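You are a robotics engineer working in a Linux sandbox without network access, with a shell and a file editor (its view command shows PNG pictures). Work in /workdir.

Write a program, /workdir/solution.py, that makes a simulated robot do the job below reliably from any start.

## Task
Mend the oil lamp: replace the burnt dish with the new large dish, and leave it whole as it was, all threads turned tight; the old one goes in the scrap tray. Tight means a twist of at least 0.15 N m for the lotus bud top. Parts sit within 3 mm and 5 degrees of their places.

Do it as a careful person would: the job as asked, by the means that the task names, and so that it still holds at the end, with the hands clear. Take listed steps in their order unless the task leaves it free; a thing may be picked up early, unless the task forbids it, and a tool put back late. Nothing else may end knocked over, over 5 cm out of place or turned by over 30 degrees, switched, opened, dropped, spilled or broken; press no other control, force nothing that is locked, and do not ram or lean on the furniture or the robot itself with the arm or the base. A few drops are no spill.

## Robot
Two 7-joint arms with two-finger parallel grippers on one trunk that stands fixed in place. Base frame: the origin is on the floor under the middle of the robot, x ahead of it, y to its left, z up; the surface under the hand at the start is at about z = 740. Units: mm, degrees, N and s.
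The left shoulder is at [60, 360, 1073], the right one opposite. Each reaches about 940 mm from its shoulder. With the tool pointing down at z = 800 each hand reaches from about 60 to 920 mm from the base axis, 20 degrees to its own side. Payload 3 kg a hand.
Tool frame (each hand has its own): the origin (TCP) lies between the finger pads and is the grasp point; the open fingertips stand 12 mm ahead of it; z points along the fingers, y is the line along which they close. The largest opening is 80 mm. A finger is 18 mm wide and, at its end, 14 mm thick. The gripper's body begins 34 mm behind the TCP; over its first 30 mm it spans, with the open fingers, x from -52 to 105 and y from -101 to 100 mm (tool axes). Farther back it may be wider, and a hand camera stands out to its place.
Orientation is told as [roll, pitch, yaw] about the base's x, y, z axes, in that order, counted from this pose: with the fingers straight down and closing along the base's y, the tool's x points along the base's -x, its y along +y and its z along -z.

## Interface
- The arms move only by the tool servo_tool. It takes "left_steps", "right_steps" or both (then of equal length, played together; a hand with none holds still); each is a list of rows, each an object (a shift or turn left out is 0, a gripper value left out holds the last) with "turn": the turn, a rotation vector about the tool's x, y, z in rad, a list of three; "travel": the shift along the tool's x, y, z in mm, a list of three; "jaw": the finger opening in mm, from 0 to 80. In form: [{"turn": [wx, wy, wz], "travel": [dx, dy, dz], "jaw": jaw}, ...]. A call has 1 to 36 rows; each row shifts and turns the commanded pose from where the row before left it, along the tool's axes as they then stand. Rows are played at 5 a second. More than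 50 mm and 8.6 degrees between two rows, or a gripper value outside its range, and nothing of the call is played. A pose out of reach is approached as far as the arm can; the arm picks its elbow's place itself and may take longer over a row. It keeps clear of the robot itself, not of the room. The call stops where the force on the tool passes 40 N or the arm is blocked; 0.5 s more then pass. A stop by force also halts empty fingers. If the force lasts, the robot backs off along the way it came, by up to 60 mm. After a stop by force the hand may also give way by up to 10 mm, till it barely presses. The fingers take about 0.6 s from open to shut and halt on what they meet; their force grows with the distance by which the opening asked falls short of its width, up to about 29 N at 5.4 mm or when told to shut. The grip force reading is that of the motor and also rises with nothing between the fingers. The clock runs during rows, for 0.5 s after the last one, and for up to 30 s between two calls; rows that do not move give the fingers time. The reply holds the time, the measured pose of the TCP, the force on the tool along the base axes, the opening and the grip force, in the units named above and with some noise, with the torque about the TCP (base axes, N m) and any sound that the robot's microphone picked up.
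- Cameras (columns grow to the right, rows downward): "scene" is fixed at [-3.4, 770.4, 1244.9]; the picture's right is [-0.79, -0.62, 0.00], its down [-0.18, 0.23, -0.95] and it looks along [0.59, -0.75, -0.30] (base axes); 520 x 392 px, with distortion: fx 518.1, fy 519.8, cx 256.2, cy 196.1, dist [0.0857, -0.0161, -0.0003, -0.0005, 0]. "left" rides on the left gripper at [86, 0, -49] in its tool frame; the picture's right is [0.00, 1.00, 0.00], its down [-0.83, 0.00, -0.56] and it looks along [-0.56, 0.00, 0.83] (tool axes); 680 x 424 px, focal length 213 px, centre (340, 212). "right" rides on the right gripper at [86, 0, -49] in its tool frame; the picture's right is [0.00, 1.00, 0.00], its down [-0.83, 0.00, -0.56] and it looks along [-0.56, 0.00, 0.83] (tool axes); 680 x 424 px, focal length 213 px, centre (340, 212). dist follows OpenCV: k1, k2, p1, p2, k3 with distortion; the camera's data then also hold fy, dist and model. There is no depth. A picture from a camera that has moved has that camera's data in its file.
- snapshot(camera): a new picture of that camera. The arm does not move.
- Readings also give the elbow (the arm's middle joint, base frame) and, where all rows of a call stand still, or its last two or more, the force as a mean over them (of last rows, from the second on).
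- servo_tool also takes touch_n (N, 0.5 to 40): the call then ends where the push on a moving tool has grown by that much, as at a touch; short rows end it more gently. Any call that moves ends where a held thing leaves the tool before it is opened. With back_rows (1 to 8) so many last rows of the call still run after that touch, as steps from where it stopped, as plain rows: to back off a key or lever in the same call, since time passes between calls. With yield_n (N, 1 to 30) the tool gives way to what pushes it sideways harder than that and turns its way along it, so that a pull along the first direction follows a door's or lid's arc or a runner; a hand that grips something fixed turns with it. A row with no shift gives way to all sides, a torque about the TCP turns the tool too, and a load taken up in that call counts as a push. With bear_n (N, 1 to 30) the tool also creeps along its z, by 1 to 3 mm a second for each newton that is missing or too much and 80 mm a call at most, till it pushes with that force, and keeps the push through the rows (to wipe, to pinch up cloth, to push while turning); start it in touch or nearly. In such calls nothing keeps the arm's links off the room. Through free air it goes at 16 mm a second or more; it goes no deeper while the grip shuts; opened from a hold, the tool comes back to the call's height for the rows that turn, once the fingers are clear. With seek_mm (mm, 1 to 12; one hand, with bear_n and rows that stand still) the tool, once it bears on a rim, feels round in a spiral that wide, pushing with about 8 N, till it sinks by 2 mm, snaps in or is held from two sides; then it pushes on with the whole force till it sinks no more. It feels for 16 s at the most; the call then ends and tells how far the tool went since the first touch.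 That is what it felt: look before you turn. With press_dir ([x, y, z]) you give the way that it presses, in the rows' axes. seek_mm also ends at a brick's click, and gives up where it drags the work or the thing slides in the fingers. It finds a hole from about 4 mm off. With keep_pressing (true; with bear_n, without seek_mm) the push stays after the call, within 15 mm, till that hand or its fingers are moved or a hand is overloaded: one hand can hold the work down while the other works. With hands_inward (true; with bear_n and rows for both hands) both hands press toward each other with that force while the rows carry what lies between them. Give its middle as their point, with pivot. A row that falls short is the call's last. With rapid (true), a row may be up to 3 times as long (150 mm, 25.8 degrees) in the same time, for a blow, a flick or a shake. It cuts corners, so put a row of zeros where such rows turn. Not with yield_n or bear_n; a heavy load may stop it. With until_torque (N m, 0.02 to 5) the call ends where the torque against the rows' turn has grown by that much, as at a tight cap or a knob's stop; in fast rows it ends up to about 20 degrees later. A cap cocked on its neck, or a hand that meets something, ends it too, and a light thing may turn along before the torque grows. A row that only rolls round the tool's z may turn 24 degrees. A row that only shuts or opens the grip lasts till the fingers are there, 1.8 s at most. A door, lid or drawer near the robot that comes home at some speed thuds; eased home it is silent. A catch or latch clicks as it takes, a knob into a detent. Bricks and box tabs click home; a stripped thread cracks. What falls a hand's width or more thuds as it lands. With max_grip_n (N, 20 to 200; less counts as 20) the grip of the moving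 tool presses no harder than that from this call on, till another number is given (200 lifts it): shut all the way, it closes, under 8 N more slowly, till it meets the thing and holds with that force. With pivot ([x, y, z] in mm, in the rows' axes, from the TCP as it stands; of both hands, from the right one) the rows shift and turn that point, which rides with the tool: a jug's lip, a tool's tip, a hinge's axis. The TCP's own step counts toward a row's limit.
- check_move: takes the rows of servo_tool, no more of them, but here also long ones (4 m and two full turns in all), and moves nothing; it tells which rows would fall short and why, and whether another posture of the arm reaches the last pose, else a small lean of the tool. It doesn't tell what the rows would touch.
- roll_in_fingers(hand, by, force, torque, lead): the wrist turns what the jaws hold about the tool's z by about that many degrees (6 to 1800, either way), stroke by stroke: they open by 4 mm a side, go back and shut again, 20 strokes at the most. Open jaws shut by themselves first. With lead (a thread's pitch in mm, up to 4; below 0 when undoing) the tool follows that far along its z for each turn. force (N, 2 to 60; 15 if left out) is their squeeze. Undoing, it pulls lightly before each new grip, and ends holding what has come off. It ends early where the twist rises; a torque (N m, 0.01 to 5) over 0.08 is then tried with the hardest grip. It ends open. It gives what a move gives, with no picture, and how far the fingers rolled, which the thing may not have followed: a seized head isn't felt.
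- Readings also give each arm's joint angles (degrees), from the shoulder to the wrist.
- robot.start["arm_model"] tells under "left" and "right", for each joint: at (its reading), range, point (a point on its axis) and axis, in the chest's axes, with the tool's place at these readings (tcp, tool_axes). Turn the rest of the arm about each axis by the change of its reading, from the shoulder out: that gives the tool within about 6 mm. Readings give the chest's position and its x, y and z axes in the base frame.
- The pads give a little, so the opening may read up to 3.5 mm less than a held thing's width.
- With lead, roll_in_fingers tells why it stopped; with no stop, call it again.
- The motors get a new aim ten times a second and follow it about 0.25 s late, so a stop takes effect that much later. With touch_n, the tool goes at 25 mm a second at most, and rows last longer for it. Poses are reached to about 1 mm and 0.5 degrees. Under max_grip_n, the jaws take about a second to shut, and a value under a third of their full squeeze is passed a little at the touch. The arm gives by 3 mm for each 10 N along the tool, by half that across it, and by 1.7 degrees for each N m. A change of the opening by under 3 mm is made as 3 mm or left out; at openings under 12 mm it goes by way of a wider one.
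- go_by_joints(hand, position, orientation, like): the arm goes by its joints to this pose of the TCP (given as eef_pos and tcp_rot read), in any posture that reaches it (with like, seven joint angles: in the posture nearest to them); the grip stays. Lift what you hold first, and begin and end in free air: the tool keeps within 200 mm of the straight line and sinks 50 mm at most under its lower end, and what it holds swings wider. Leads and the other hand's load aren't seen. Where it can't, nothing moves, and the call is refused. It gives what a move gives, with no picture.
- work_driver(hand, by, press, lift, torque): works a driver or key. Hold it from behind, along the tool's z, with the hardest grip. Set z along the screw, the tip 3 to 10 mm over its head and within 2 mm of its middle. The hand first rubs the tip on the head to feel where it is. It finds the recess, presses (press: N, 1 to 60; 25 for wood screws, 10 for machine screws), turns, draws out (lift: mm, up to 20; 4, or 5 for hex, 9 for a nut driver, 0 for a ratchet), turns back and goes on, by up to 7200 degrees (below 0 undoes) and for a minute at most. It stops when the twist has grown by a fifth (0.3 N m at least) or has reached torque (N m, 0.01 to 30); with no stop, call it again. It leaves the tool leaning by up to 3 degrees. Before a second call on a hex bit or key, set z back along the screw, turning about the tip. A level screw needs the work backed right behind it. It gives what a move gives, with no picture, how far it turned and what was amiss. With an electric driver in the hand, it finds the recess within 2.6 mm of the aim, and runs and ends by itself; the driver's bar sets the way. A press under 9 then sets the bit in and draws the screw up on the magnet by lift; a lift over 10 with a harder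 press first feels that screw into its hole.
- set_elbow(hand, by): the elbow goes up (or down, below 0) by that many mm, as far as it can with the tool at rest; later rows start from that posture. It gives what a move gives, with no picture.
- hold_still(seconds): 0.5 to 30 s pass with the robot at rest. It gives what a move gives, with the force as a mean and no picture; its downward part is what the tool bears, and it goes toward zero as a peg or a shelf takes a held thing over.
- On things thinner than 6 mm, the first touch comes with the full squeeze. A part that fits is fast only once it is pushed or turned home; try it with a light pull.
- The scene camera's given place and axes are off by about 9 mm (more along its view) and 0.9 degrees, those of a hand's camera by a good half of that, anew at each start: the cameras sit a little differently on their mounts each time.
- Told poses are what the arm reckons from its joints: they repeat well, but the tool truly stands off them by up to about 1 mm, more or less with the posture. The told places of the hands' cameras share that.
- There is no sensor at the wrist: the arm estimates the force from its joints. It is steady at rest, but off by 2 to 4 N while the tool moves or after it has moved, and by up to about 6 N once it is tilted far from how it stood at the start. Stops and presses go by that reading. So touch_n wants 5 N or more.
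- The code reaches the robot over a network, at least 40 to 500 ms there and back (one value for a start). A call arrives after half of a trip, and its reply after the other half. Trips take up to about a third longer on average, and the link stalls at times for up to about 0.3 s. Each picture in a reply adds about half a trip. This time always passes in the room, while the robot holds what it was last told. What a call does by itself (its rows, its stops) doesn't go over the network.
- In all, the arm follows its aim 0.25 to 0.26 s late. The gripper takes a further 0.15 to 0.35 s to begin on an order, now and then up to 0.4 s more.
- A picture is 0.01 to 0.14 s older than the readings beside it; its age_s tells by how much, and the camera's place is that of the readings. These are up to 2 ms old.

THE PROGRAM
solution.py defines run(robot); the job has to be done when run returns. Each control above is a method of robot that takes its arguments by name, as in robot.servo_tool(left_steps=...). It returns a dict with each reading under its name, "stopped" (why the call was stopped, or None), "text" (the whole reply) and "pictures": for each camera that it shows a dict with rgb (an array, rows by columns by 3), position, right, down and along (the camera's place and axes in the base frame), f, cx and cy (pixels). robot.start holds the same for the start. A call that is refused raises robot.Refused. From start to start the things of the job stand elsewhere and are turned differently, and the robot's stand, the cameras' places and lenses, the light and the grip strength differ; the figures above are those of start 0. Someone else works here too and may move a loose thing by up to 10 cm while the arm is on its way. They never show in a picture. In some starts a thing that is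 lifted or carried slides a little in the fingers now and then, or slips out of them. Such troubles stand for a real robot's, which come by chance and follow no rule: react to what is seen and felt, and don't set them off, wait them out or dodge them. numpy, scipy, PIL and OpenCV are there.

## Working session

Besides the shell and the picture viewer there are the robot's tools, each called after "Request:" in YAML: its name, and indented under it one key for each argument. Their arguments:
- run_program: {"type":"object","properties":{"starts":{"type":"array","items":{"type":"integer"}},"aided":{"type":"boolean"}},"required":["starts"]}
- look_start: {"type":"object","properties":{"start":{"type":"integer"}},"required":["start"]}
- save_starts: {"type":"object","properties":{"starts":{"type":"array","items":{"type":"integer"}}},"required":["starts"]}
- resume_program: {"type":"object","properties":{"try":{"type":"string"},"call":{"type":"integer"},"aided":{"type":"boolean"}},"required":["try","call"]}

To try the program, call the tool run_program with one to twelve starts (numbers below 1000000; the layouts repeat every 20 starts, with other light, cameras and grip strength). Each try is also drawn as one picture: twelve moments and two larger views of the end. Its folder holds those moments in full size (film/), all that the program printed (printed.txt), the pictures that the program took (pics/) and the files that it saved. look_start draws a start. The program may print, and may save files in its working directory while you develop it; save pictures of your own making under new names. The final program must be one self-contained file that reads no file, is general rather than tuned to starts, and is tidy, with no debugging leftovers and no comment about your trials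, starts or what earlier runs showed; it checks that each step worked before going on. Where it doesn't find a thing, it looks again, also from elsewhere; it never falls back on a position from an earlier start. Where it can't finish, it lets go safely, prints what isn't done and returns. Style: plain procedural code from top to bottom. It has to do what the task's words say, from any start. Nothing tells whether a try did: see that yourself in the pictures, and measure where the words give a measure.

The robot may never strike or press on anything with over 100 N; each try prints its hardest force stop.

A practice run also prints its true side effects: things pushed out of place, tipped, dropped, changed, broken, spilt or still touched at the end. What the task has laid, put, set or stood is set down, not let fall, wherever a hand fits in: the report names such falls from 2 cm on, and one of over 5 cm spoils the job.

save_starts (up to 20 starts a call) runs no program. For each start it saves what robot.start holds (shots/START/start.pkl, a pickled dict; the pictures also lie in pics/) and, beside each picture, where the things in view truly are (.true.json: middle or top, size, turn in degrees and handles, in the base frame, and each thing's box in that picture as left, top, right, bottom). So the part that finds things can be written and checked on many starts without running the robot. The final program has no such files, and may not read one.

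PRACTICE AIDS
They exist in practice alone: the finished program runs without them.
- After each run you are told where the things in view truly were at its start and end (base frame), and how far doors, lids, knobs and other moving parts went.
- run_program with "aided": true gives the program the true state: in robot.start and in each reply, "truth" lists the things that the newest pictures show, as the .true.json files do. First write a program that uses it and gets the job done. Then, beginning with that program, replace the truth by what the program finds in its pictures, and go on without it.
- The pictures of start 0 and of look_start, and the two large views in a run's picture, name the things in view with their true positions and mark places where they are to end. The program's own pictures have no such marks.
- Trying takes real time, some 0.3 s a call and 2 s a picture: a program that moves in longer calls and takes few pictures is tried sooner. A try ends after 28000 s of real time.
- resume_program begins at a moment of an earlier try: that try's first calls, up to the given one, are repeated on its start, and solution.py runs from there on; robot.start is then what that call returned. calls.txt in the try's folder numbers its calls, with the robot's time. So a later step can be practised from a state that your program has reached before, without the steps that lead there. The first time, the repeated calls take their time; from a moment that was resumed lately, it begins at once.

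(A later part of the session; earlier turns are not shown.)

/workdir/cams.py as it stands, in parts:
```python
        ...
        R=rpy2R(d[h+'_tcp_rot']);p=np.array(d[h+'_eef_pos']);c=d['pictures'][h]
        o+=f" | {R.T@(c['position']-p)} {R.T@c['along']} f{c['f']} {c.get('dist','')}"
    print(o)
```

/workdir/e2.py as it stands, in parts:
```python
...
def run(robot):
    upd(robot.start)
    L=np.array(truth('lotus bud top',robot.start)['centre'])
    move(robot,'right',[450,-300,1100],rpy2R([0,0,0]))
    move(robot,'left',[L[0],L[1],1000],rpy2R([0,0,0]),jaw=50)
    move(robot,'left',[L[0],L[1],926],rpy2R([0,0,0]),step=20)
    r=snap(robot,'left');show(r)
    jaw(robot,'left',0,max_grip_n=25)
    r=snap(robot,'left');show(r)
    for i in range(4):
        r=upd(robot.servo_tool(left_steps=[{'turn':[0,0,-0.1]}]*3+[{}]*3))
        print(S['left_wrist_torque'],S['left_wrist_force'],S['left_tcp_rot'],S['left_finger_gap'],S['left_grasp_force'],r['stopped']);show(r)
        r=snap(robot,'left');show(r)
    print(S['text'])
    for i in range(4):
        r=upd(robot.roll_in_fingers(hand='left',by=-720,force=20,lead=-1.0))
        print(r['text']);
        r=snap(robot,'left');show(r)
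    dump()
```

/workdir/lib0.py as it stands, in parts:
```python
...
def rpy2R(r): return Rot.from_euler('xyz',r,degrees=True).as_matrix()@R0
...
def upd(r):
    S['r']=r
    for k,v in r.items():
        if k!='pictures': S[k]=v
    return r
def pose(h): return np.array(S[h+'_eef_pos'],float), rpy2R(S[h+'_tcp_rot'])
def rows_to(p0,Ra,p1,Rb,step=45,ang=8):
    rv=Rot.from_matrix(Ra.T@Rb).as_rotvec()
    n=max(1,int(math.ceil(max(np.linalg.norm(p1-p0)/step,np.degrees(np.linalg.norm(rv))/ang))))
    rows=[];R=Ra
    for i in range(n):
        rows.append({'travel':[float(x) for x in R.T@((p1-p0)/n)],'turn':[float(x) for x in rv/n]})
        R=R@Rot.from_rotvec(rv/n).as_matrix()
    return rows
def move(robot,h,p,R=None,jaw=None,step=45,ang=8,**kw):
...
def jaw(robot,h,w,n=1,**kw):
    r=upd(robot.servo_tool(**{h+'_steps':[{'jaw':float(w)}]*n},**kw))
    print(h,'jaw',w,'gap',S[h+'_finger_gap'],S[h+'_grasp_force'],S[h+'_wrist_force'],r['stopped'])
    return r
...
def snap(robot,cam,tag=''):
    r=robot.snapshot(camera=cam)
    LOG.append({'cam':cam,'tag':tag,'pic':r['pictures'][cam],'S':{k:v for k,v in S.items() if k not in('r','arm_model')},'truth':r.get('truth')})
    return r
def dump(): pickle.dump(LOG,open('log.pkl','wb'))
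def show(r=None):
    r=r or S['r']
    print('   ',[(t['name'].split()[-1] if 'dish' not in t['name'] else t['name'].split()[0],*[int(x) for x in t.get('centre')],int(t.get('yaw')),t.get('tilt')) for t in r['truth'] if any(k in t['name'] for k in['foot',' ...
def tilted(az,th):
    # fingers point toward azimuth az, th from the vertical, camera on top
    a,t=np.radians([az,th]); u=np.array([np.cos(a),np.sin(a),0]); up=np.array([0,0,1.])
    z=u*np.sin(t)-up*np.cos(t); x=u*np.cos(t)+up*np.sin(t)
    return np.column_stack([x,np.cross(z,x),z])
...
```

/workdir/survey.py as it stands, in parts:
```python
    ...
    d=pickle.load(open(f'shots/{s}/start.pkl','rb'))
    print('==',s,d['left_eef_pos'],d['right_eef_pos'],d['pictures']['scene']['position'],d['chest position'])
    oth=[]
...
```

Request:
resume_program:
  try: "003_start0"
  call: 21
  aided: true

```text
start 0: the program ran to its end; ended at 269 s after 41 calls; force stops 0; side effects: none; picture: runs/004_start0/film.png
truly, at the start (base frame, mm): oil lamp foot middle [542.0, 201.0, 830.0], turned 108.0 degrees; lamp stem middle [542.0, 201.0, 793.0], turned 108.0 degrees; large dish middle [642.0, -61.0, 754.0], turned 103.0 degrees; lamp spool middle [542.0, 201.0, 850.0], turned 108.0 degrees; small dish middle [545.0, 202.0, 877.0], turned 108.0 degrees; red enamel bead middle [542.0, 201.0, 900.0], turned 108.0 degrees; lotus bud top middle [542.0, 201.0, 929.0], turned 108.0 degrees; burnt dish middle [547.0, 203.0, 823.0], turned 108.0 degrees; scrap top [495.0, -29.0, 744.0], turned -5.0 degrees; red gift box right inner wall middle [453.0, 509.0, 741.0], turned to 0.0 degrees (shut 90.0, open 0.0); red gift box right wall top middle [453.0, 540.0, 741.0], turned to 0.0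 degrees (shut 90.0, open 0.0); scrap tray middle [495.0, -29.0, 755.0], turned -5.0 degrees; red gift box right outer wall middle [453.0, 573.0, 741.0], turned to -0.0 degrees (shut 90.0, open 0.0); red gift box right back ear middle [535.0, 582.0, 741.0], turned to 0.0 degrees (shut 90.0, open 0.0); red gift box right front ear middle [372.0, 582.0, 741.0], turned to -0.0 degrees (shut 90.0, open 0.0); red gift box right lid wing middle [618.0, 592.0, 741.0], turned to 0.0 degrees (shut 90.0, open 0.0)
truly, at the end (base frame, mm): oil lamp foot middle [541.0, 201.0, 830.0], turned 108.0 degrees; lamp stem middle [542.0, 201.0, 793.0], turned 108.0 degrees; large dish middle [642.0, -61.0, 754.0], turned 103.0 degrees; lamp spool middle [542.0, 201.0, 850.0], turned 108.0 degrees; small dish middle [545.0, 202.0, 877.0], turned 108.0 degrees; red enamel bead middle [499.0, 350.0, 749.0], turned 107.0 degrees; lotus bud top middle [429.0, 330.0, 760.0], turned 13.0 degrees; burnt dish middle [547.0, 203.0, 823.0], turned 108.0 degrees; scrap top [495.0, -29.0, 744.0], turned -5.0 degrees; red gift box right inner wall middle [453.0, 509.0, 741.0], turned to 0.0 degrees (shut 90.0, open 0.0); red gift box right wall top middle [453.0, 540.0, 741.0], turned to 0.0 degrees (shut 90.0, open 0.0); red gift box right back ear middle [535.0, 582.0, 741.0], turned to 0.0 degrees (shut 90.0, open 0.0); oil lamp leaflet middle [853.0, 144.0, 873.0], turned -95.0 degrees; red gift box right outer wall middle [453.0, 573.0, 741.0], turned to -0.0 degrees (shut 90.0, open 0.0); red gift box right lid wing middle [618.0, 592.0, 741.0], turned to 0.0 degrees (shut 90.0, open 0.0); scrap tray middle [495.0, -29.0, 755.0], turned -5.0 degrees
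truly, parts that move: red gift box right inner wall turns from 90 (shut) to 0 (open) degrees: 0 at the start, 0 to 0 on the way, 0 at the end; red gift box right wall top turns from 90 (shut) to 0 (open) degrees: 0 at the start, 0 to 0 on the way, 0 at the end; red gift box right outer wall turns from 90 (shut) to 0 (open) degrees: -0 at the start, -0 to -0 on the way, -0 at the end; red gift box right back ear turns from 90 (shut) to 0 (open) degrees: 0 at the start, 0 to 0 on the way, 0 at the end; red gift box right front ear turns from 90 (shut) to 0 (open) degrees: -0 at the start, -0 to -0 on the way, -0 at the end; red gift box right lid wing turns from 90 (shut) to 0 (open) degrees: 0 at the start, 0 to 0 on the way, 0 at the end; red gift box lid turns from 90 (shut) to 0 (open) degrees: -0 at the start, -0 to -0 on the way, -0 at the end; red gift box back wall turns from 90 (shut) to 0 (open) degrees: -0 at the start, -0 to -0 on the way, -0 at the end
F [2.4, -1.7, -4.1] t 238.4
    [('foot', 541, 201, 830, 108, 0), ('large', 642, -61, 754, 103, 0), ('spool', 542, 201, 850, 108, 0), ('small', 545, 202, 877, 108, 0), ('bead', 541, 201, 960, 107, 1), ('top', 429, 330, 760, 13, 0), ('burnt', 547, 203, 823, 108, 0)]
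left -> [500 350 960] [-0.1  0.  90. ] got [499.9, 350.1, 960.5] [-0.1, 0.0, 90.0] F [3.0, -2.0, -0.3] t 240.2
left -> [500 350 765] [-0.1  0.  90. ] got [500.0, 349.7, 764.9] [-0.2, 0.0, 90.0] F [-0.6, -2.2, -1.2] t 241.9
STOP stopped in row 7 (left hand): the force on the tool changed by as much as was asked; the commanded pose now lies on the row's line, as far along as the tool got
left -> [500 350 745] [-0.2  0.  90. ] got [499.9, 349.8, 752.4] [-0.1, 0.3, 89.9] F [0.3, -0.2, 0.7] t 243.9
    [('foot', 541, 201, 830, 108, 0), ('large', 642, -61, 754, 103, 0), ('spool', 542, 201, 850, 108, 0), ('small', 545, 202, 877, 108, 0), ('bead', 500, 350, 752, 107, 1), ('top', 429, 330, 760, 13, 0), ('burnt', 547, 203, 823, 108, 0)]
left jaw 50 gap 49.7 0.1 [0.1, -0.1, 0.6] None
    [('foot', 541, 201, 830, 108, 0), ('large', 642, -61, 754, 103, 0), ('spool', 542, 201, 850, 108, 0), ('small', 545, 202, 877, 108, 0), ('bead', 499, 350, 749, 107, 0), ('top', 429, 330, 760, 13, 0), ('burnt', 547, 203, 823, 108, 0)]
left -> [500 350 800] [-0.1  0.2 89.9] got [499.6, 350.2, 800.2] [-0.2, 0.3, 89.9] F [1.8, -0.9, -3.1] t 246.9
left -> [ 500  350 1050] [-0.2  0.3 89.9] got [500.7, 348.8, 1050.1] [-0.2, 0.2, 89.9] F [-0.9, -0.1, -2.9] t 249.1
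left -> [ 500  120 1080] [ 0.  0. 90.] got [500.7, 119.1, 1079.3] [0.3, -0.1, 90.4] F [3.4, 0.0, 1.7] t 251.0
left -> [ 560  120 1080] [ 0.  0. -0.] got [561.2, 120.4, 1080.0] [-0.1, 0.0, -0.2] F [0.3, 0.3, -0.1] t 254.3
right -> [ 520 -150 1130] [ -0. -45.  90.] got [520.6, -150.0, 1130.3] [-0.2, -45.1, 90.3] F [0.3, 0.7, -2.2] t 257.8
right -> [ 520 -100 1130] [ -0.2 -45.1  90.3] got [519.5, -100.5, 1129.3] [-0.1, -45.1, 90.0] F [-0.9, -0.2, -0.3] t 259.2
right -> [ 480 -100 1130] [ -0.1 -45.1  90. ] got [480.2, -100.1, 1130.6] [-0.2, -45.2, 90.1] F [-0.2, 0.5, -0.1] t 260.5
right -> [ 450 -300 1100] [0. 0. 0.] got [449.5, -300.0, 1101.2] [-0.2, 0.1, -0.1] F [-1.2, 0.6, -1.6] t 264.1
left -> [ 540  300 1050] [ 0.  0. 90.] got [540.1, 299.6, 1050.6] [0.1, -0.1, 89.9] F [1.3, -1.9, -2.0] t 267.2
left -> [ 540  300 1000] [ 0. 45. 90.] got [540.2, 300.1, 1000.2] [-0.5, 44.7, 89.6] F [1.7, -1.4, 1.0] t 269.1
[0.8, -0.8, -7.4, 134.5, 50.8, 64.1, 52.5] [137.0, 369.9, 1390.0]
```

```bash
cd /workdir; cat > lg.py <<'E'
import sys,pickle,cv2,numpy as np
# lg.py run out cols scale idx[:crop]...
run=sys.argv[1];out=sys.argv[2];cols=int(sys.argv[3]);sc=float(sys.argv[4])
L=pickle.load(open(f'runs/{run}/log.pkl','rb'))
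ims=[]
for f in (sys.argv[5:] or [str(i) for i in range(len(L))]):
    crop=None
    if ':' in f: f,c=f.split(':'); crop=[int(x) for x in c.split(',')]
    im=L[int(f)]['pic']['rgb'][:,:,::-1]
    if crop: im=im[crop[1]:crop[3],crop[0]:crop[2]]
    im=cv2.resize(np.ascontiguousarray(im),None,fx=sc,fy=sc,interpolation=cv2.INTER_CUBIC if sc>1 else cv2.INTER_AREA)
    cv2.putText(im,f+' '+str(L[int(f)]['tag']),(3,14),0,0.45,(0,255,255),1)
    ims.append(im)
H=max(i.shape[0] for i in ims);W=max(i.shape[1] for i in ims)
ims=[cv2.copyMakeBorder(i,0,H-i.shape[0],0,W-i.shape[1],cv2.BORDER_CONSTANT) for i in ims]
while len(ims)%cols: ims.append(np.zeros_like(ims[0]))
cv2.imwrite(out,np.vstack([np.hstack(ims[i:i+cols]) for i in range(0,len(ims),cols)]))
E
head -14 runs/004_start0/printed.txt | cut -c1-250; python3 lg.py 004_start0 view/a.png 3 0.8 0 1 2 3 5 6 7 8 11 12 13 14
```

```text
left -> [ 541.6  201.1 1000. ] [ 0.1 -0.1 78.8] got [541.8, 201.1, 1000.3] [0.1, -0.1, 78.8] F [-1.3, -2.2, -1.1] t 218.6
    [('foot', 541, 201, 830, 108, 0), ('large', 642, -61, 754, 103, 0), ('spool', 542, 201, 850, 108, 0), ('small', 545, 202, 877, 108, 0), ('bead', 542, 201, 900, 108, 0), ('top', 541, 201, 1003, 2, 0), ('burnt', 547, 203, 823, 108, 0)]
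left -> [ 430  330 1000] [ 0.  0. 90.] got [428.8, 329.7, 1000.1] [-0.1, 0.1, 90.1] F [1.7, -0.3, -2.0] t 220.4
left -> [430 330 775] [-0.1  0.1 90.1] got [430.7, 330.1, 775.3] [-0.2, 0.0, 90.0] F [0.7, -0.8, -2.9] t 222.3
STOP stopped in row 8 (left hand): the force on the tool changed by as much as was asked; the commanded pose now lies on the row's line, as far along as the tool got
left -> [430 330 750] [-0.2  0.  90. ] got [429.4, 330.1, 757.5] [-0.1, 0.0, 90.0] F [1.4, -1.2, -2.2] t 224.7
    [('foot', 541, 201, 830, 108, 0), ('large', 642, -61, 754, 103, 0), ('spool', 542, 201, 850, 108, 0), ('small', 545, 202, 877, 108, 0), ('bead', 542, 201, 900, 108, 0), ('top', 429, 330, 760, 13, 0), ('burnt', 547, 203, 823, 108, 0)]
left jaw 50 gap 49.7 0.0 [1.4, -1.4, -1.7] None
    [('foot', 541, 201, 830, 108, 0), ('large', 642, -61, 754, 103, 0), ('spool', 542, 201, 850, 108, 0), ('small', 545, 202, 877, 108, 0), ('bead', 542, 201, 900, 108, 0), ('top', 429, 330, 760, 13, 0), ('burnt', 547, 203, 823, 108, 0)]
left -> [430 330 800] [-0.1  0.  90. ] got [429.8, 330.2, 799.9] [-0.1, 0.0, 90.1] F [1.3, -3.1, -1.5] t 227.6
left -> [ 430  330 1000] [-0.1  0.  90.1] got [430.1, 330.5, 1000.0] [-0.1, 0.0, 90.0] F [1.4, -2.8, -0.3] t 229.6
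left -> [ 541.6  201.1 1000. ] [-0.1  0.  90. ] got [542.3, 200.9, 1000.3] [0.0, -0.1, 90.0] F [-1.7, 0.5, -0.5] t 231.2
left -> [541.6 201.1 940. ] [ 0.  -0.1 90. ] got [541.9, 201.1, 939.8] [-0.1, 0.0, 90.1] F [-0.7, -1.0, -1.4] t 232.7
left -> [541.6 201.1 901. ] [-0.1  0.  90.1] got [541.4, 201.1, 901.3] [-0.1, 0.0, 90.0] F [1.2, 0.8, 0.8] t 234.2
```

View /workdir/view/a.png

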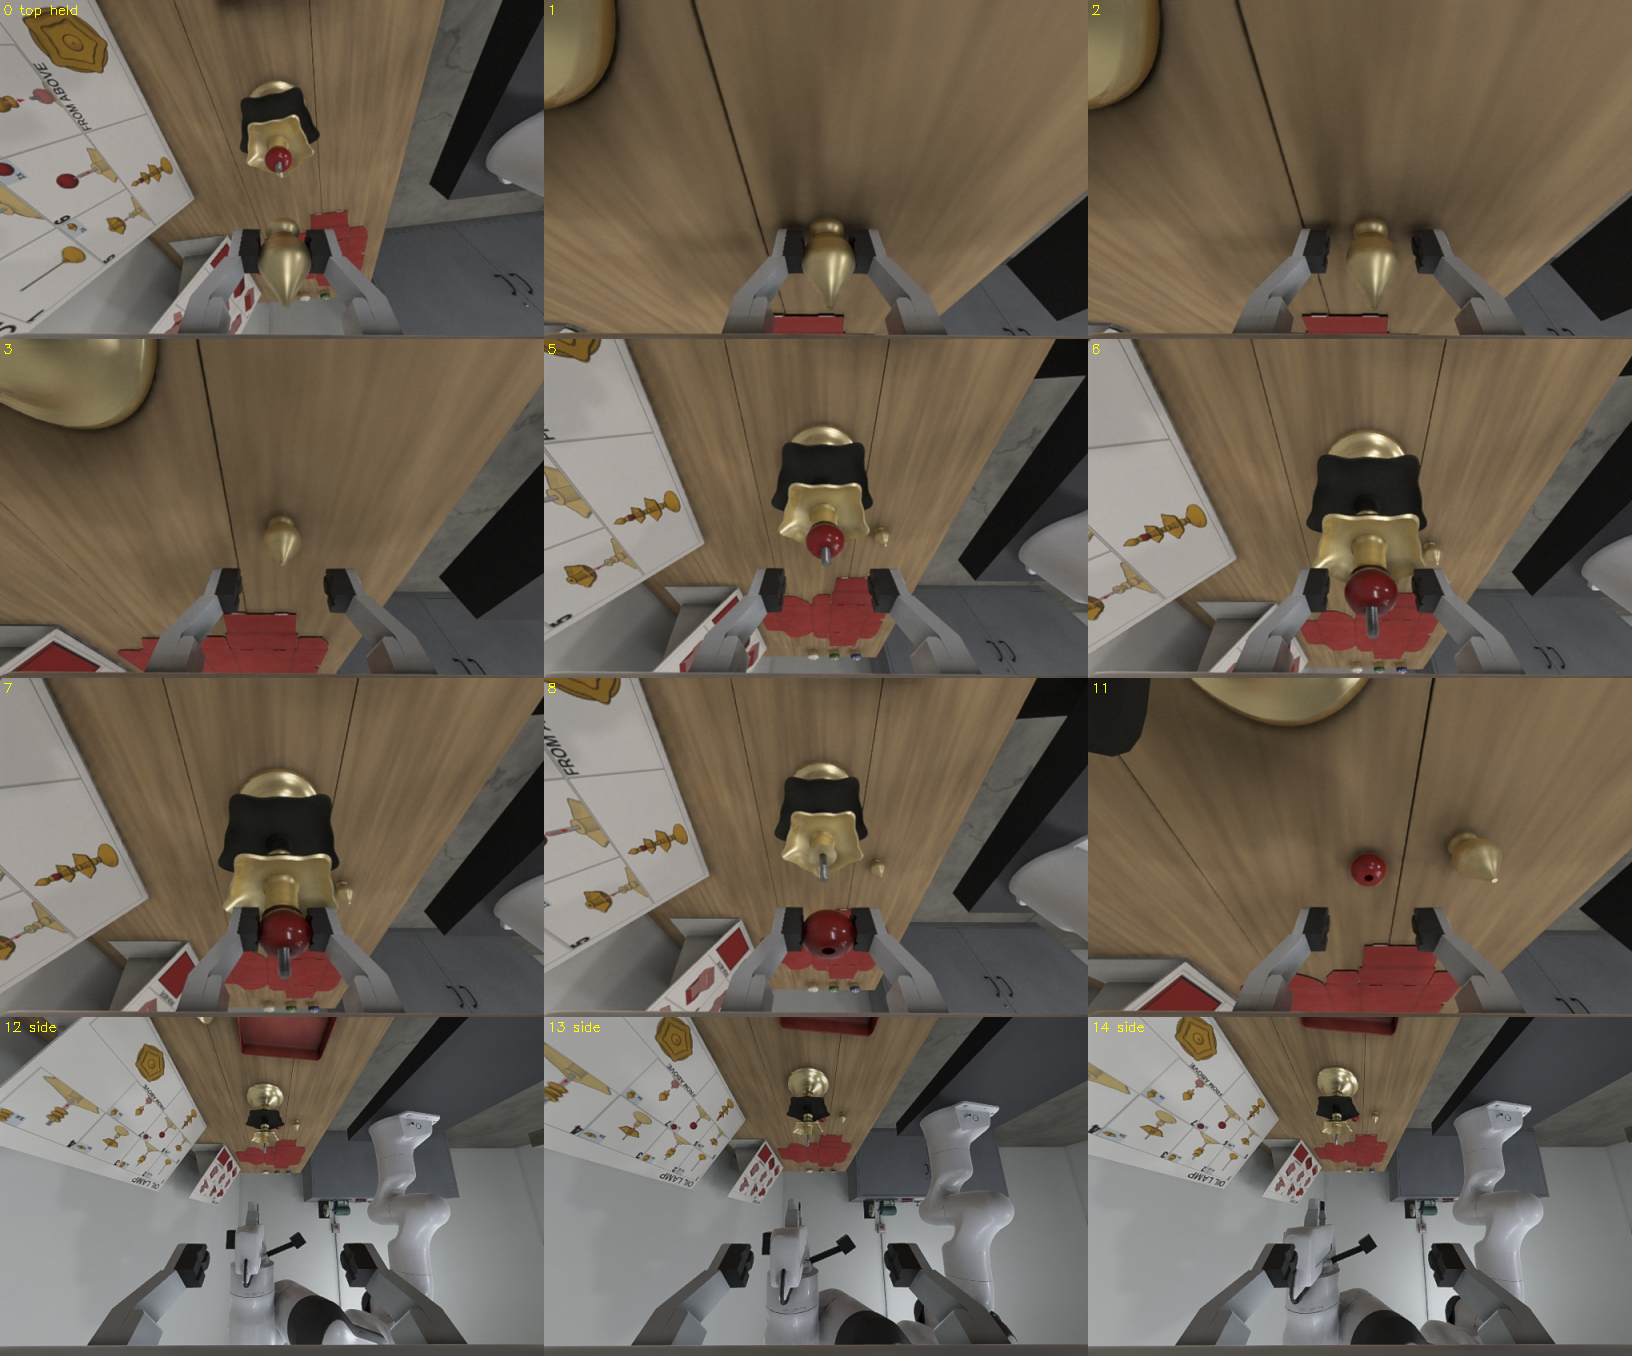

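```bash
cd /workdir; cat > g.py <<'E'
import pickle,numpy as np,cv2
from lib0 import *
L=pickle.load(open('runs/004_start0/log.pkl','rb'))
out=[]
for i in (13,14):
    e=L[i];c=e['pic'];R=rpy2R(e['S']['left_tcp_rot']);p=np.array(e['S']['left_eef_pos'])
    xs=np.arange(-90,130,0.25);zs=np.arange(-160,30,0.25)
    X,Z=np.meshgrid(xs,zs)
    P=p+X[...,None]*R[:,0]+Z[...,None]*R[:,2]-c['position']
    d=P@c['along'];u=c['cx']+c['f']*(P@c['right'])/d;v=c['cy']+c['f']*(P@c['down'])/d
    im=cv2.remap(c['rgb'][:,:,::-1].copy(),(u-.5).astype('f4'),(v-.5).astype('f4'),cv2.INTER_CUBIC)
    im=(255*(im/255.)**0.7).astype('u1')
    for x in range(-80,130,20):
        cv2.line(im,(int((x+90)*4),0),(int((x+90)*4),999),(0,255,0),1);cv2.putText(im,str(x),(int((x+90)*4),12),0,0.4,(0,0,255),1)
    for z in range(-160,30,20):
        cv2.line(im,(0,int((z+160)*4)),(999,int((z+160)*4)),(0,255,0),1);cv2.putText(im,str(z),(0,int((z+160)*4)),0,0.4,(0,0,255),1)
    out.append(im)
cv2.imwrite('view/a.png',np.hstack(out))
E
python3 g.py
```

```text
(no output)
```

View /workdir/view/a.png

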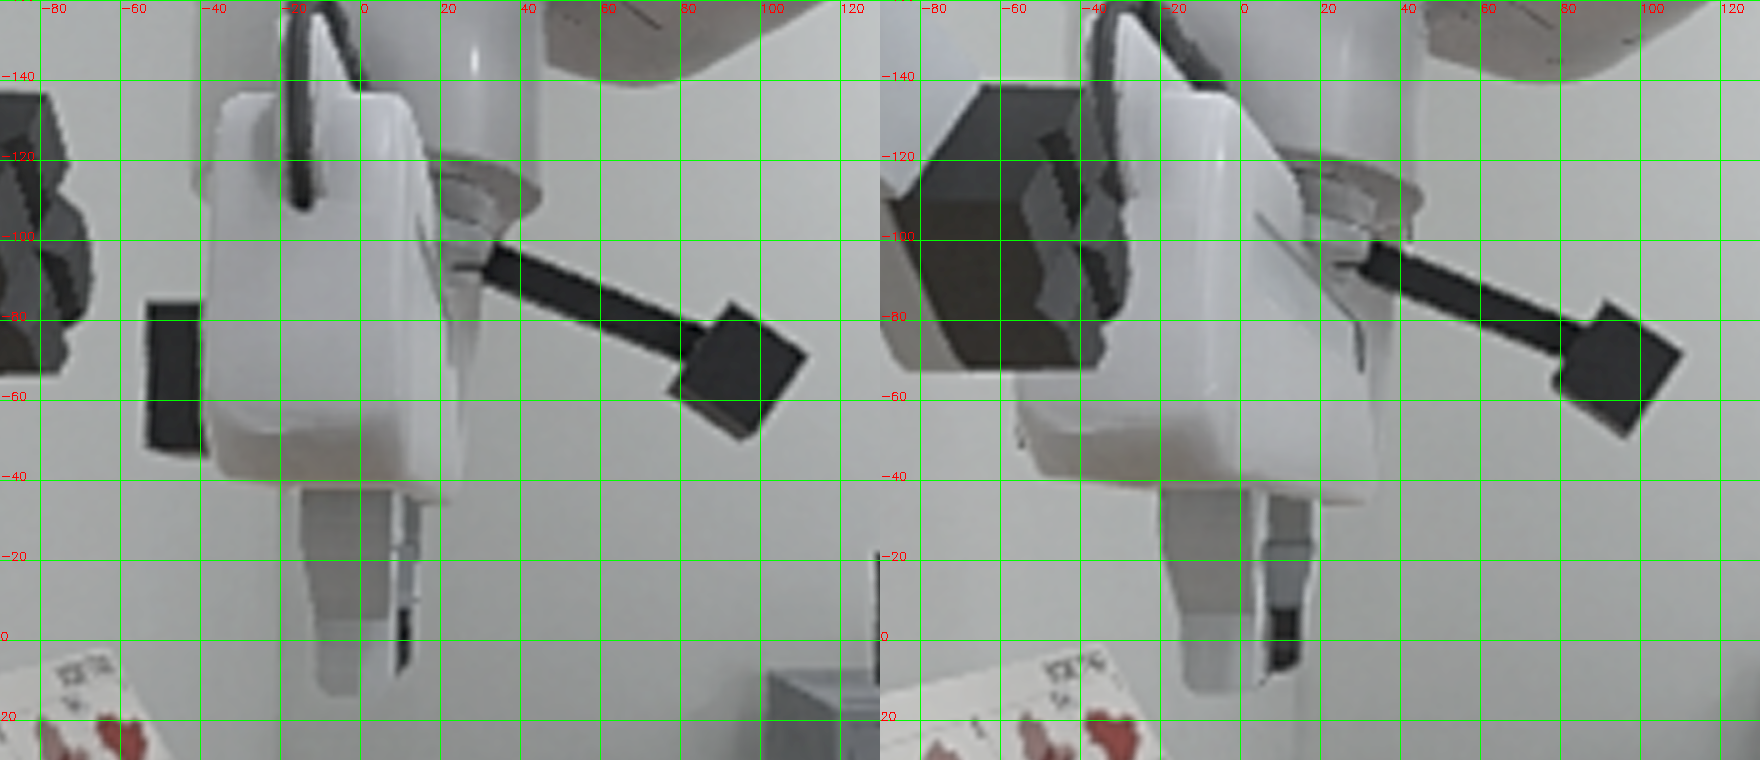

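```bash
cd /workdir; tail -3 runs/004_start0/calls.txt; cat > e4.py <<'E'
def run(robot):
    upd(robot.start)
    L=np.array([541.6,201.1,0])
    def at(p,z): return np.array([p[0],p[1],z])
    R=tilted(-90,40)
    C=[420,420];D=[640,350];T=[495,-29]
    def take(z,tag):
        move(robot,'left',at(L,1000),R,jaw=45);snap(robot,'left',tag)
        move(robot,'left',at(L,940),R);snap(robot,'left',tag)
        move(robot,'left',at(L,z+10),R,step=20,touch_n=6)
        move(robot,'left',at(L,z),R,step=10,touch_n=6);r=snap(robot,'left',tag);show(r)
        jaw(robot,'left',0,max_grip_n=200);r=snap(robot,'left',tag);show(r)
        move(robot,'left',at(L,z+10),R,step=5);r=snap(robot,'left',tag);show(r)
        move(robot,'left',at(L,960),R,step=10);r=snap(robot,'left',tag);show(r)
    def put(P,z,tag):
        move(robot,'left',at(P,960),R)
        move(robot,'left',at(P,z+10),R)
        move(robot,'left',at(P,z-6),R,step=3,touch_n=5);r=snap(robot,'left',tag);show(r)
        jaw(robot,'left',45);r=snap(robot,'left',tag);show(r)
        move(robot,'left',at(P,z+40),R);r=snap(robot,'left',tag);show(r)
        move(robot,'left',at(P,1000),R)
    take(885,'small');put(D,762,'small')
    take(854,'spool');put([560,400],757,'spool')
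    take(831,'burnt');put([495,-39],766,'burnt')
    move(robot,'left',at(L,1000),R,jaw=45);snap(robot,'left','bare')
    dump()
E
cat lib0.py e4.py > solution.py
```

```text
60 264.1 s servo_tool
61 267.2 s servo_tool
62 269.1 s servo_tool
```

Request:
resume_program:
  try: "004_start0"
  call: 62
  aided: true

```text
start 0: the program ran to its end; ended at 349 s after 68 calls; force stops 0; side effects: none; picture: runs/005_start0/film.png
truly, at the start (base frame, mm): oil lamp foot middle [542.0, 201.0, 830.0], turned 108.0 degrees; lamp stem middle [542.0, 201.0, 793.0], turned 108.0 degrees; large dish middle [642.0, -61.0, 754.0], turned 103.0 degrees; lamp spool middle [542.0, 201.0, 850.0], turned 108.0 degrees; small dish middle [545.0, 202.0, 877.0], turned 108.0 degrees; red enamel bead middle [542.0, 201.0, 900.0], turned 108.0 degrees; lotus bud top middle [542.0, 201.0, 929.0], turned 108.0 degrees; burnt dish middle [547.0, 203.0, 823.0], turned 108.0 degrees; scrap top [495.0, -29.0, 744.0], turned -5.0 degrees; red gift box right inner wall middle [453.0, 509.0, 741.0], turned to 0.0 degrees (shut 90.0, open 0.0); red gift box right wall top middle [453.0, 540.0, 741.0], turned to 0.0 degrees (shut 90.0, open 0.0); scrap tray middle [495.0, -29.0, 755.0], turned -5.0 degrees; red gift box right outer wall middle [453.0, 573.0, 741.0], turned to -0.0 degrees (shut 90.0, open 0.0); red gift box right back ear middle [535.0, 582.0, 741.0], turned to 0.0 degrees (shut 90.0, open 0.0); red gift box right front ear middle [372.0, 582.0, 741.0], turned to -0.0 degrees (shut 90.0, open 0.0); red gift box right lid wing middle [618.0, 592.0, 741.0], turned to 0.0 degrees (shut 90.0, open 0.0)
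truly, at the end (base frame, mm): oil lamp foot middle [541.0, 201.0, 830.0], turned 108.0 degrees; lamp stem middle [541.0, 201.0, 793.0], turned 108.0 degrees; large dish middle [642.0, -61.0, 754.0], turned 103.0 degrees; lamp spool middle [560.0, 400.0, 753.0], turned 108.0 degrees; small dish middle [642.0, 351.0, 754.0], turned 107.0 degrees; red enamel bead middle [499.0, 350.0, 749.0], turned 107.0 degrees; lotus bud top middle [429.0, 330.0, 760.0], turned 13.0 degrees; burnt dish middle [500.0, -37.0, 758.0], turned 107.0 degrees; scrap top [495.0, -29.0, 744.0], turned -5.0 degrees; scrap tray middle [495.0, -29.0, 755.0], turned -5.0 degrees; oil lamp leaflet middle [853.0, 144.0, 873.0], turned -95.0 degrees
truly, parts that move: red gift box right inner wall turns from 90 (shut) to 0 (open) degrees: 0 at the start, 0 to 0 on the way, 0 at the end; red gift box right wall top turns from 90 (shut) to 0 (open) degrees: 0 at the start, 0 to 0 on the way, 0 at the end; red gift box right outer wall turns from 90 (shut) to 0 (open) degrees: -0 at the start, -0 to -0 on the way, -0 at the end; red gift box right back ear turns from 90 (shut) to 0 (open) degrees: 0 at the start, 0 to 0 on the way, 0 at the end; red gift box right front ear turns from 90 (shut) to 0 (open) degrees: -0 at the start, -0 to -0 on the way, -0 at the end; red gift box right lid wing turns from 90 (shut) to 0 (open) degrees: 0 at the start, 0 to 0 on the way, 0 at the end; red gift box back wall turns from 90 (shut) to 0 (open) degrees: -0 at the start, -0 to -0 on the way, -0 at the end
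('large', 642, -61, 754, 103, 0), ('spool', 560, 400, 753, 108, 0), ('small', 642, 351, 754, 107, 0), ('bead', 499, 350, 749, 107, 0), ('top', 429, 330, 760, 13, 0), ('burnt', 547, 203, 823, 108, 0)]
left -> [541.6 201.1 841. ] [ 0. 40. 90.] got [541.4, 200.9, 841.6] [0.1, 40.0, 90.0] F [0.0, -2.5, -4.8] t 331.0
    [('foot', 541, 201, 830, 108, 0), ('large', 642, -61, 754, 103, 0), ('spool', 560, 400, 753, 108, 0), ('small', 642, 351, 754, 107, 0), ('bead', 499, 350, 749, 107, 0), ('top', 429, 330, 760, 13, 0), ('burnt', 547, 203, 834, 107, 0)]
left -> [541.6 201.1 960. ] [ 0. 40. 90.] got [541.1, 201.9, 959.6] [0.2, 39.9, 90.0] F [-1.8, -2.0, -3.0] t 334.4
    [('foot', 541, 201, 830, 108, 0), ('large', 642, -61, 754, 103, 0), ('spool', 560, 400, 753, 108, 0), ('small', 642, 351, 754, 107, 0), ('bead', 499, 350, 749, 107, 0), ('top', 429, 330, 760, 13, 0), ('burnt', 546, 203, 952, 107, 0)]
left -> [495 -39 960] [ 0. 40. 90.] got [494.7, -38.0, 961.3] [-0.5, 40.0, 89.6] F [1.6, -1.1, -3.4] t 337.4
left -> [495 -39 776] [ 0. 40. 90.] got [494.6, -39.5, 776.1] [-0.2, 40.2, 89.8] F [1.6, -2.7, -1.4] t 339.2
STOP stopped in row 6 (left hand): the force on the tool changed by as much as was asked; the commanded pose now lies on the row's line, as far along as the tool got
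left -> [495 -39 760] [ 0. 40. 90.] got [495.4, -39.0, 765.6] [-0.1, 40.2, 89.9] F [0.3, -4.0, -1.0] t 341.0
    [('foot', 541, 201, 830, 108, 0), ('large', 642, -61, 754, 103, 0), ('spool', 560, 400, 753, 108, 0), ('small', 642, 351, 754, 107, 0), ('bead', 499, 350, 749, 107, 0), ('top', 429, 330, 760, 13, 0), ('burnt', 500, -37, 758, 107, 0)]
left jaw 45 gap 45.2 0.2 [1.0, -3.0, 0.8] None
    [('foot', 541, 201, 830, 108, 0), ('large', 642, -61, 754, 103, 0), ('spool', 560, 400, 753, 108, 0), ('small', 642, 351, 754, 107, 0), ('bead', 499, 350, 749, 107, 0), ('top', 429, 330, 760, 13, 0), ('burnt', 500, -37, 758, 107, 0)]
left -> [495 -39 806] [ 0. 40. 90.] got [494.4, -38.3, 805.1] [-0.1, 40.1, 90.0] F [0.3, -3.0, -0.5] t 344.6
    [('foot', 541, 201, 830, 108, 0), ('large', 642, -61, 754, 103, 0), ('spool', 560, 400, 753, 108, 0), ('small', 642, 351, 754, 107, 0), ('bead', 499, 350, 749, 107, 0), ('top', 429, 330, 760, 13, 0), ('burnt', 500, -37, 758, 107, 0)]
left -> [ 495  -39 1000] [ 0. 40. 90.] got [495.5, -38.9, 1000.2] [0.0, 40.0, 90.0] F [0.1, -0.1, -0.2] t 346.6
left -> [ 541.6  201.1 1000. ] [ 0. 40. 90.] got [541.7, 201.5, 1000.5] [-0.2, 40.3, 89.8] F [-1.0, -2.8, -1.5] t 348.5
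```

```bash
cd /workdir; grep -v "^    \[" runs/005_start0/printed.txt | cut -c1-130 | head -42; python3 lg.py 005_start0 view/a.png 3 0.9 1:140,0,540,424 2:140,0,540,424 5:140,0,540,424 8:140,0,540,424 10:140,0,540,424 12:140,0,540,424 14:140,0,540,424 17:140,0,540,424 19:140,0,540,424 21:140,0,540,424 24:140,0,540,424 27:140,0,540,424
```

```text
left -> [ 541.6  201.1 1000. ] [ 0. 40. 90.] got [542.1, 201.3, 999.9] [0.0, 40.3, 90.1] F [0.3, -1.8, -1.6] t 270.4
left -> [541.6 201.1 940. ] [ 0. 40. 90.] got [541.0, 200.8, 939.4] [0.3, 40.1, 90.2] F [0.9, -1.2, -0.1] t 271.8
left -> [541.6 201.1 895. ] [ 0. 40. 90.] got [541.3, 201.0, 895.5] [-0.3, 39.7, 89.9] F [-0.1, -2.8, -2.7] t 274.6
STOP stopped in row 2 (left hand): the force on the tool changed by as much as was asked; the commanded pose now lies on the row's
left -> [541.6 201.1 885. ] [ 0. 40. 90.] got [542.4, 201.0, 892.0] [0.3, 40.0, 90.2] F [0.4, -3.3, -1.1] t 275.8
left jaw 0 gap 22.8 29.1 [1.2, -3.0, -0.8] None
left -> [541.6 201.1 895. ] [ 0. 40. 90.] got [541.3, 201.4, 894.0] [0.3, 40.0, 90.3] F [2.3, -1.9, -3.2] t 278.6
left -> [541.6 201.1 960. ] [ 0. 40. 90.] got [540.8, 200.8, 960.3] [-0.5, 40.1, 89.7] F [-0.7, -0.3, -2.4] t 281.0
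left -> [640 350 960] [ 0. 40. 90.] got [641.2, 349.1, 960.9] [-0.4, 40.0, 89.6] F [0.2, -1.9, -2.7] t 283.6
left -> [640 350 772] [ 0. 40. 90.] got [637.9, 351.0, 771.7] [0.3, 39.8, 90.0] F [0.7, -2.7, -1.7] t 286.1
STOP stopped in row 3 (left hand): the force on the tool changed by as much as was asked; the commanded pose now lies on the row's
left -> [640 350 756] [ 0. 40. 90.] got [639.6, 350.4, 769.6] [0.3, 39.8, 90.0] F [-0.6, -1.2, -0.4] t 287.4
left jaw 45 gap 44.9 0.1 [-0.9, -2.1, -0.6] None
left -> [640 350 802] [ 0. 40. 90.] got [639.7, 350.0, 802.0] [-0.1, 40.2, 90.3] F [-0.4, -2.1, -1.8] t 290.1
left -> [ 640  350 1000] [ 0. 40. 90.] got [640.0, 349.3, 1000.2] [-0.2, 40.0, 90.0] F [-0.6, -2.4, 0.1] t 292.1
left -> [ 541.6  201.1 1000. ] [ 0. 40. 90.] got [540.9, 201.7, 999.4] [0.2, 39.9, 89.8] F [-0.3, -1.2, -0.9] t 293.6
left -> [541.6 201.1 940. ] [ 0. 40. 90.] got [541.4, 201.6, 940.1] [0.1, 40.0, 90.1] F [-1.0, -1.0, 0.3] t 295.0
left -> [541.6 201.1 864. ] [ 0. 40. 90.] got [542.0, 200.6, 864.4] [0.2, 40.0, 90.2] F [-2.2, -2.9, 1.2] t 299.1
left -> [541.6 201.1 854. ] [ 0. 40. 90.] got [541.7, 200.7, 854.2] [0.2, 40.0, 90.2] F [-0.8, -2.5, 0.6] t 300.2
left jaw 0 gap 22.9 28.9 [-0.8, -3.0, 0.2] None
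left -> [541.6 201.1 864. ] [ 0. 40. 90.] got [542.0, 201.0, 863.5] [0.2, 39.9, 90.1] F [-1.1, -3.7, -2.7] t 303.7
left -> [541.6 201.1 960. ] [ 0. 40. 90.] got [540.8, 201.3, 959.9] [0.2, 39.9, 90.1] F [-0.5, -4.0, -1.7] t 306.7
left -> [560 400 960] [ 0. 40. 90.] got [560.2, 399.5, 960.9] [-0.1, 40.0, 89.7] F [-2.2, -3.8, 0.4] t 308.7
left -> [560 400 767] [ 0. 40. 90.] got [561.5, 400.6, 767.4] [-0.6, 39.8, 89.7] F [-0.7, -1.7, 0.5] t 310.4
STOP stopped in row 6 (left hand): the force on the tool changed by as much as was asked; the commanded pose now lies on the row's
left -> [560 400 751] [ 0. 40. 90.] got [559.4, 400.5, 757.2] [0.0, 40.1, 90.1] F [-0.6, -1.4, -0.6] t 312.3
left jaw 45 gap 44.9 0.0 [-0.5, -1.7, -0.6] None
left -> [560 400 797] [ 0. 40. 90.] got [560.1, 399.5, 796.6] [0.0, 40.1, 90.2] F [-1.1, -0.5, -2.0] t 315.4
left -> [ 560  400 1000] [ 0. 40. 90.] got [561.6, 399.6, 1000.1] [0.0, 40.0, 89.8] F [-0.4, -1.6, -0.9] t 318.2
left -> [ 541.6  201.1 1000. ] [ 0. 40. 90.] got [540.9, 201.5, 999.4] [0.1, 39.9, 90.0] F [-0.5, -0.9, -1.7] t 319.9
left -> [541.6 201.1 940. ] [ 0. 40. 90.] got [542.0, 200.2, 940.2] [0.0, 40.0, 89.9] F [0.4, -2.0, 0.3] t 321.3
left -> [541.6 201.1 841. ] [ 0. 40. 90.] got [541.5, 201.9, 841.1] [0.1, 40.0, 90.0] F [0.9, -1.6, 1.7] t 326.2
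left -> [541.6 201.1 831. ] [ 0. 40. 90.] got [542.1, 201.0, 830.5] [0.1, 40.0, 90.4] F [0.9, -2.5, 1.0] t 327.3
left jaw 0 gap 23.4 29.5 [0.9, -2.5, 1.0] None
left -> [541.6 201.1 841. ] [ 0. 40. 90.] got [541.4, 200.9, 841.6] [0.1, 40.0, 90.0] F [0.0, -2.5, -4.8] t 331.0
left -> [541.6 201.1 960. ] [ 0. 40. 90.] got [541.1, 201.9, 959.6] [0.2, 39.9, 90.0] F [-1.8, -2.0, -3.0] t 334.4
left -> [495 -39 960] [ 0. 40. 90.] got [494.7, -38.0, 961.3] [-0.5, 40.0, 89.6] F [1.6, -1.1, -3.4] t 337.4
left -> [495 -39 776] [ 0. 40. 90.] got [494.6, -39.5, 776.1] [-0.2, 40.2, 89.8] F [1.6, -2.7, -1.4] t 339.2
STOP stopped in row 6 (left hand): the force on the tool changed by as much as was asked; the commanded pose now lies on the row's
left -> [495 -39 760] [ 0. 40. 90.] got [495.4, -39.0, 765.6] [-0.1, 40.2, 89.9] F [0.3, -4.0, -1.0] t 341.0
left jaw 45 gap 45.2 0.2 [1.0, -3.0, 0.8] None
left -> [495 -39 806] [ 0. 40. 90.] got [494.4, -38.3, 805.1] [-0.1, 40.1, 90.0] F [0.3, -3.0, -0.5] t 344.6
```

View /workdir/view/a.png

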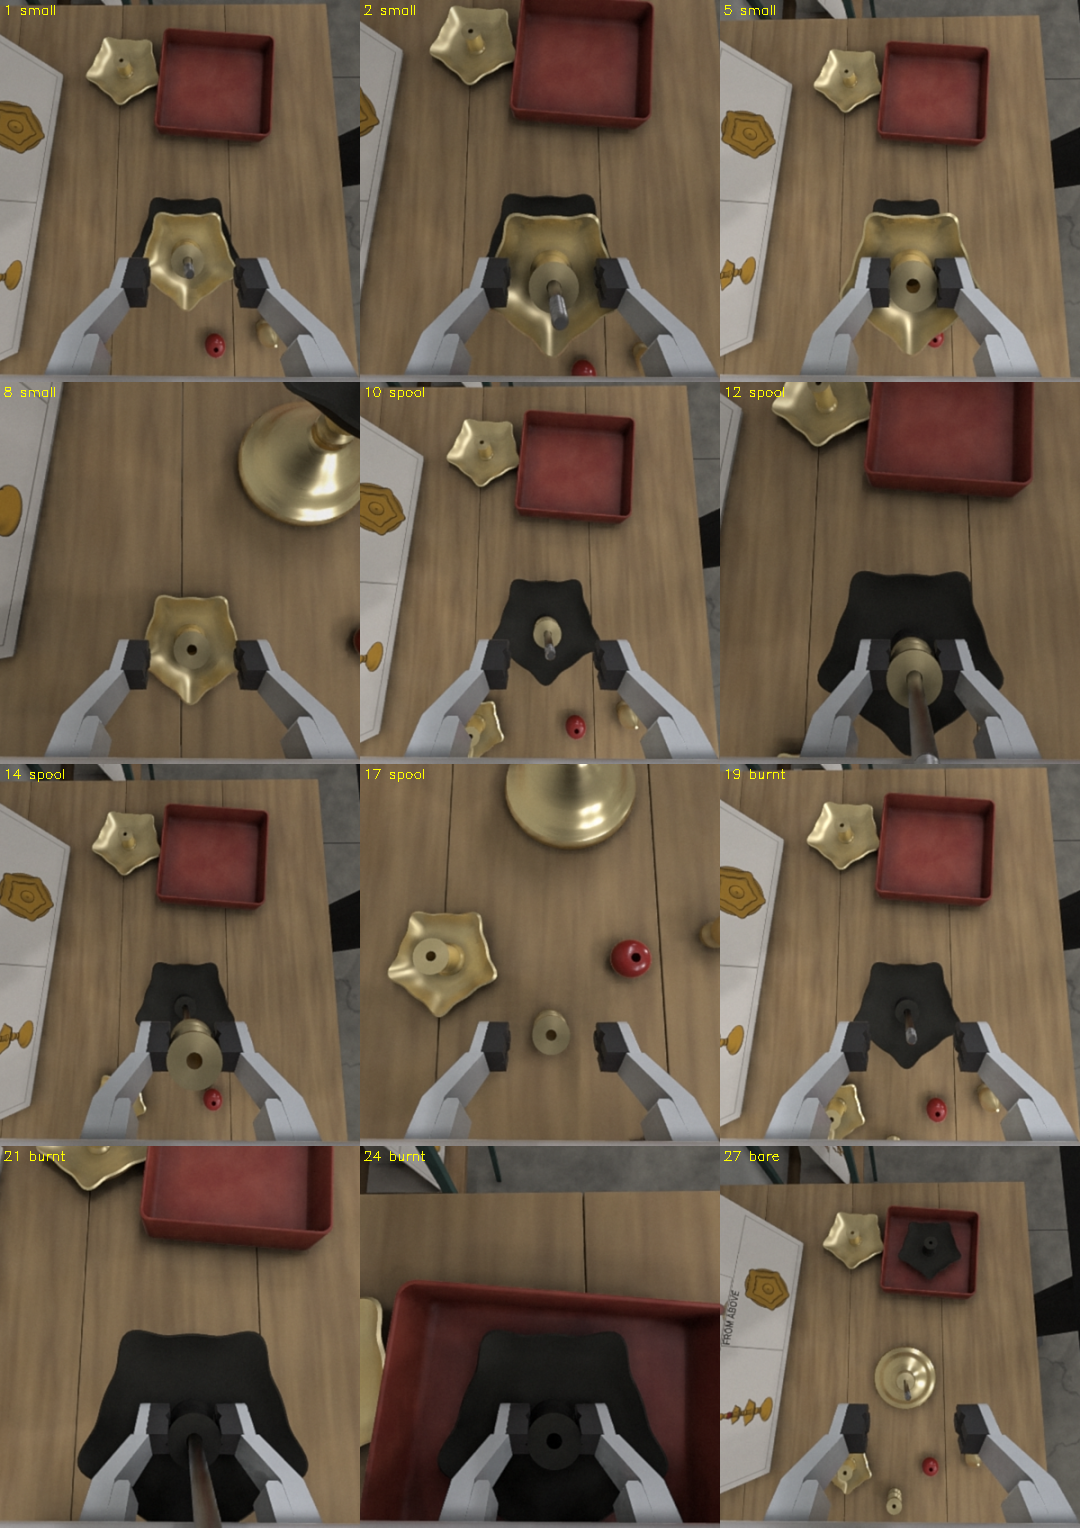

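```bash
cd /workdir; tail -1 runs/005_start0/calls.txt; cat >> lib0.py <<'E'
def at(p,z): return np.array([p[0],p[1],z],float)
def exact(robot,h,p,R,n=3):
    for i in range(n):
        p0,Ra=pose(h)
        rows=rows_to(p0,Ra,np.array(p,float),R)
        r=upd(robot.servo_tool(**{h+'_steps':rows+[{}]*2}))
        print('   exact err',np.round(pose(h)[0]-p,1),np.round(np.degrees(Rot.from_matrix(R.T@pose(h)[1]).as_rotvec()),1))
        if np.linalg.norm(pose(h)[0]-p)<0.25: break
E
cat > e5.py <<'E'
def run(robot):
    upd(robot.start)
    L=np.array([541.6,201.1,0])
    R=tilted(-90,40);Rd=tilted(-95,40)
    D=np.array([636.3,-62.3])
    move(robot,'left',at(D,1000),Rd,jaw=40)
    move(robot,'left',at(D,820),Rd);snap(robot,'left','dish')
    exact(robot,'left',at(D,780),Rd,6);snap(robot,'left','dish')
    move(robot,'left',at(D,762),Rd,step=10,touch_n=6);r=snap(robot,'left');show(r)
    jaw(robot,'left',0);r=snap(robot,'left');show(r)
    move(robot,'left',at(D,970),Rd,step=30);r=snap(robot,'left');show(r)
    move(robot,'left',at(L,970),R)
    for off in [(3,0),(2,0),(0,2),(1.5,0),(0,1.5),(1,0),(0,1),(0,-1),(-1,0),(0,0)]:
        print('OFF',off)
        exact(robot,'left',at(L[:2]+off,946),R);r=snap(robot,'left',off)
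        r=move(robot,'left',at(L[:2]+off,934),R,step=2,touch_n=5);r=snap(robot,'left',off);show(r)
        move(robot,'left',at(L[:2]+off,946),R,step=5)
    dump()
E
cat lib0.py e5.py > solution.py
```

```text
130 348.7 s snapshot
```

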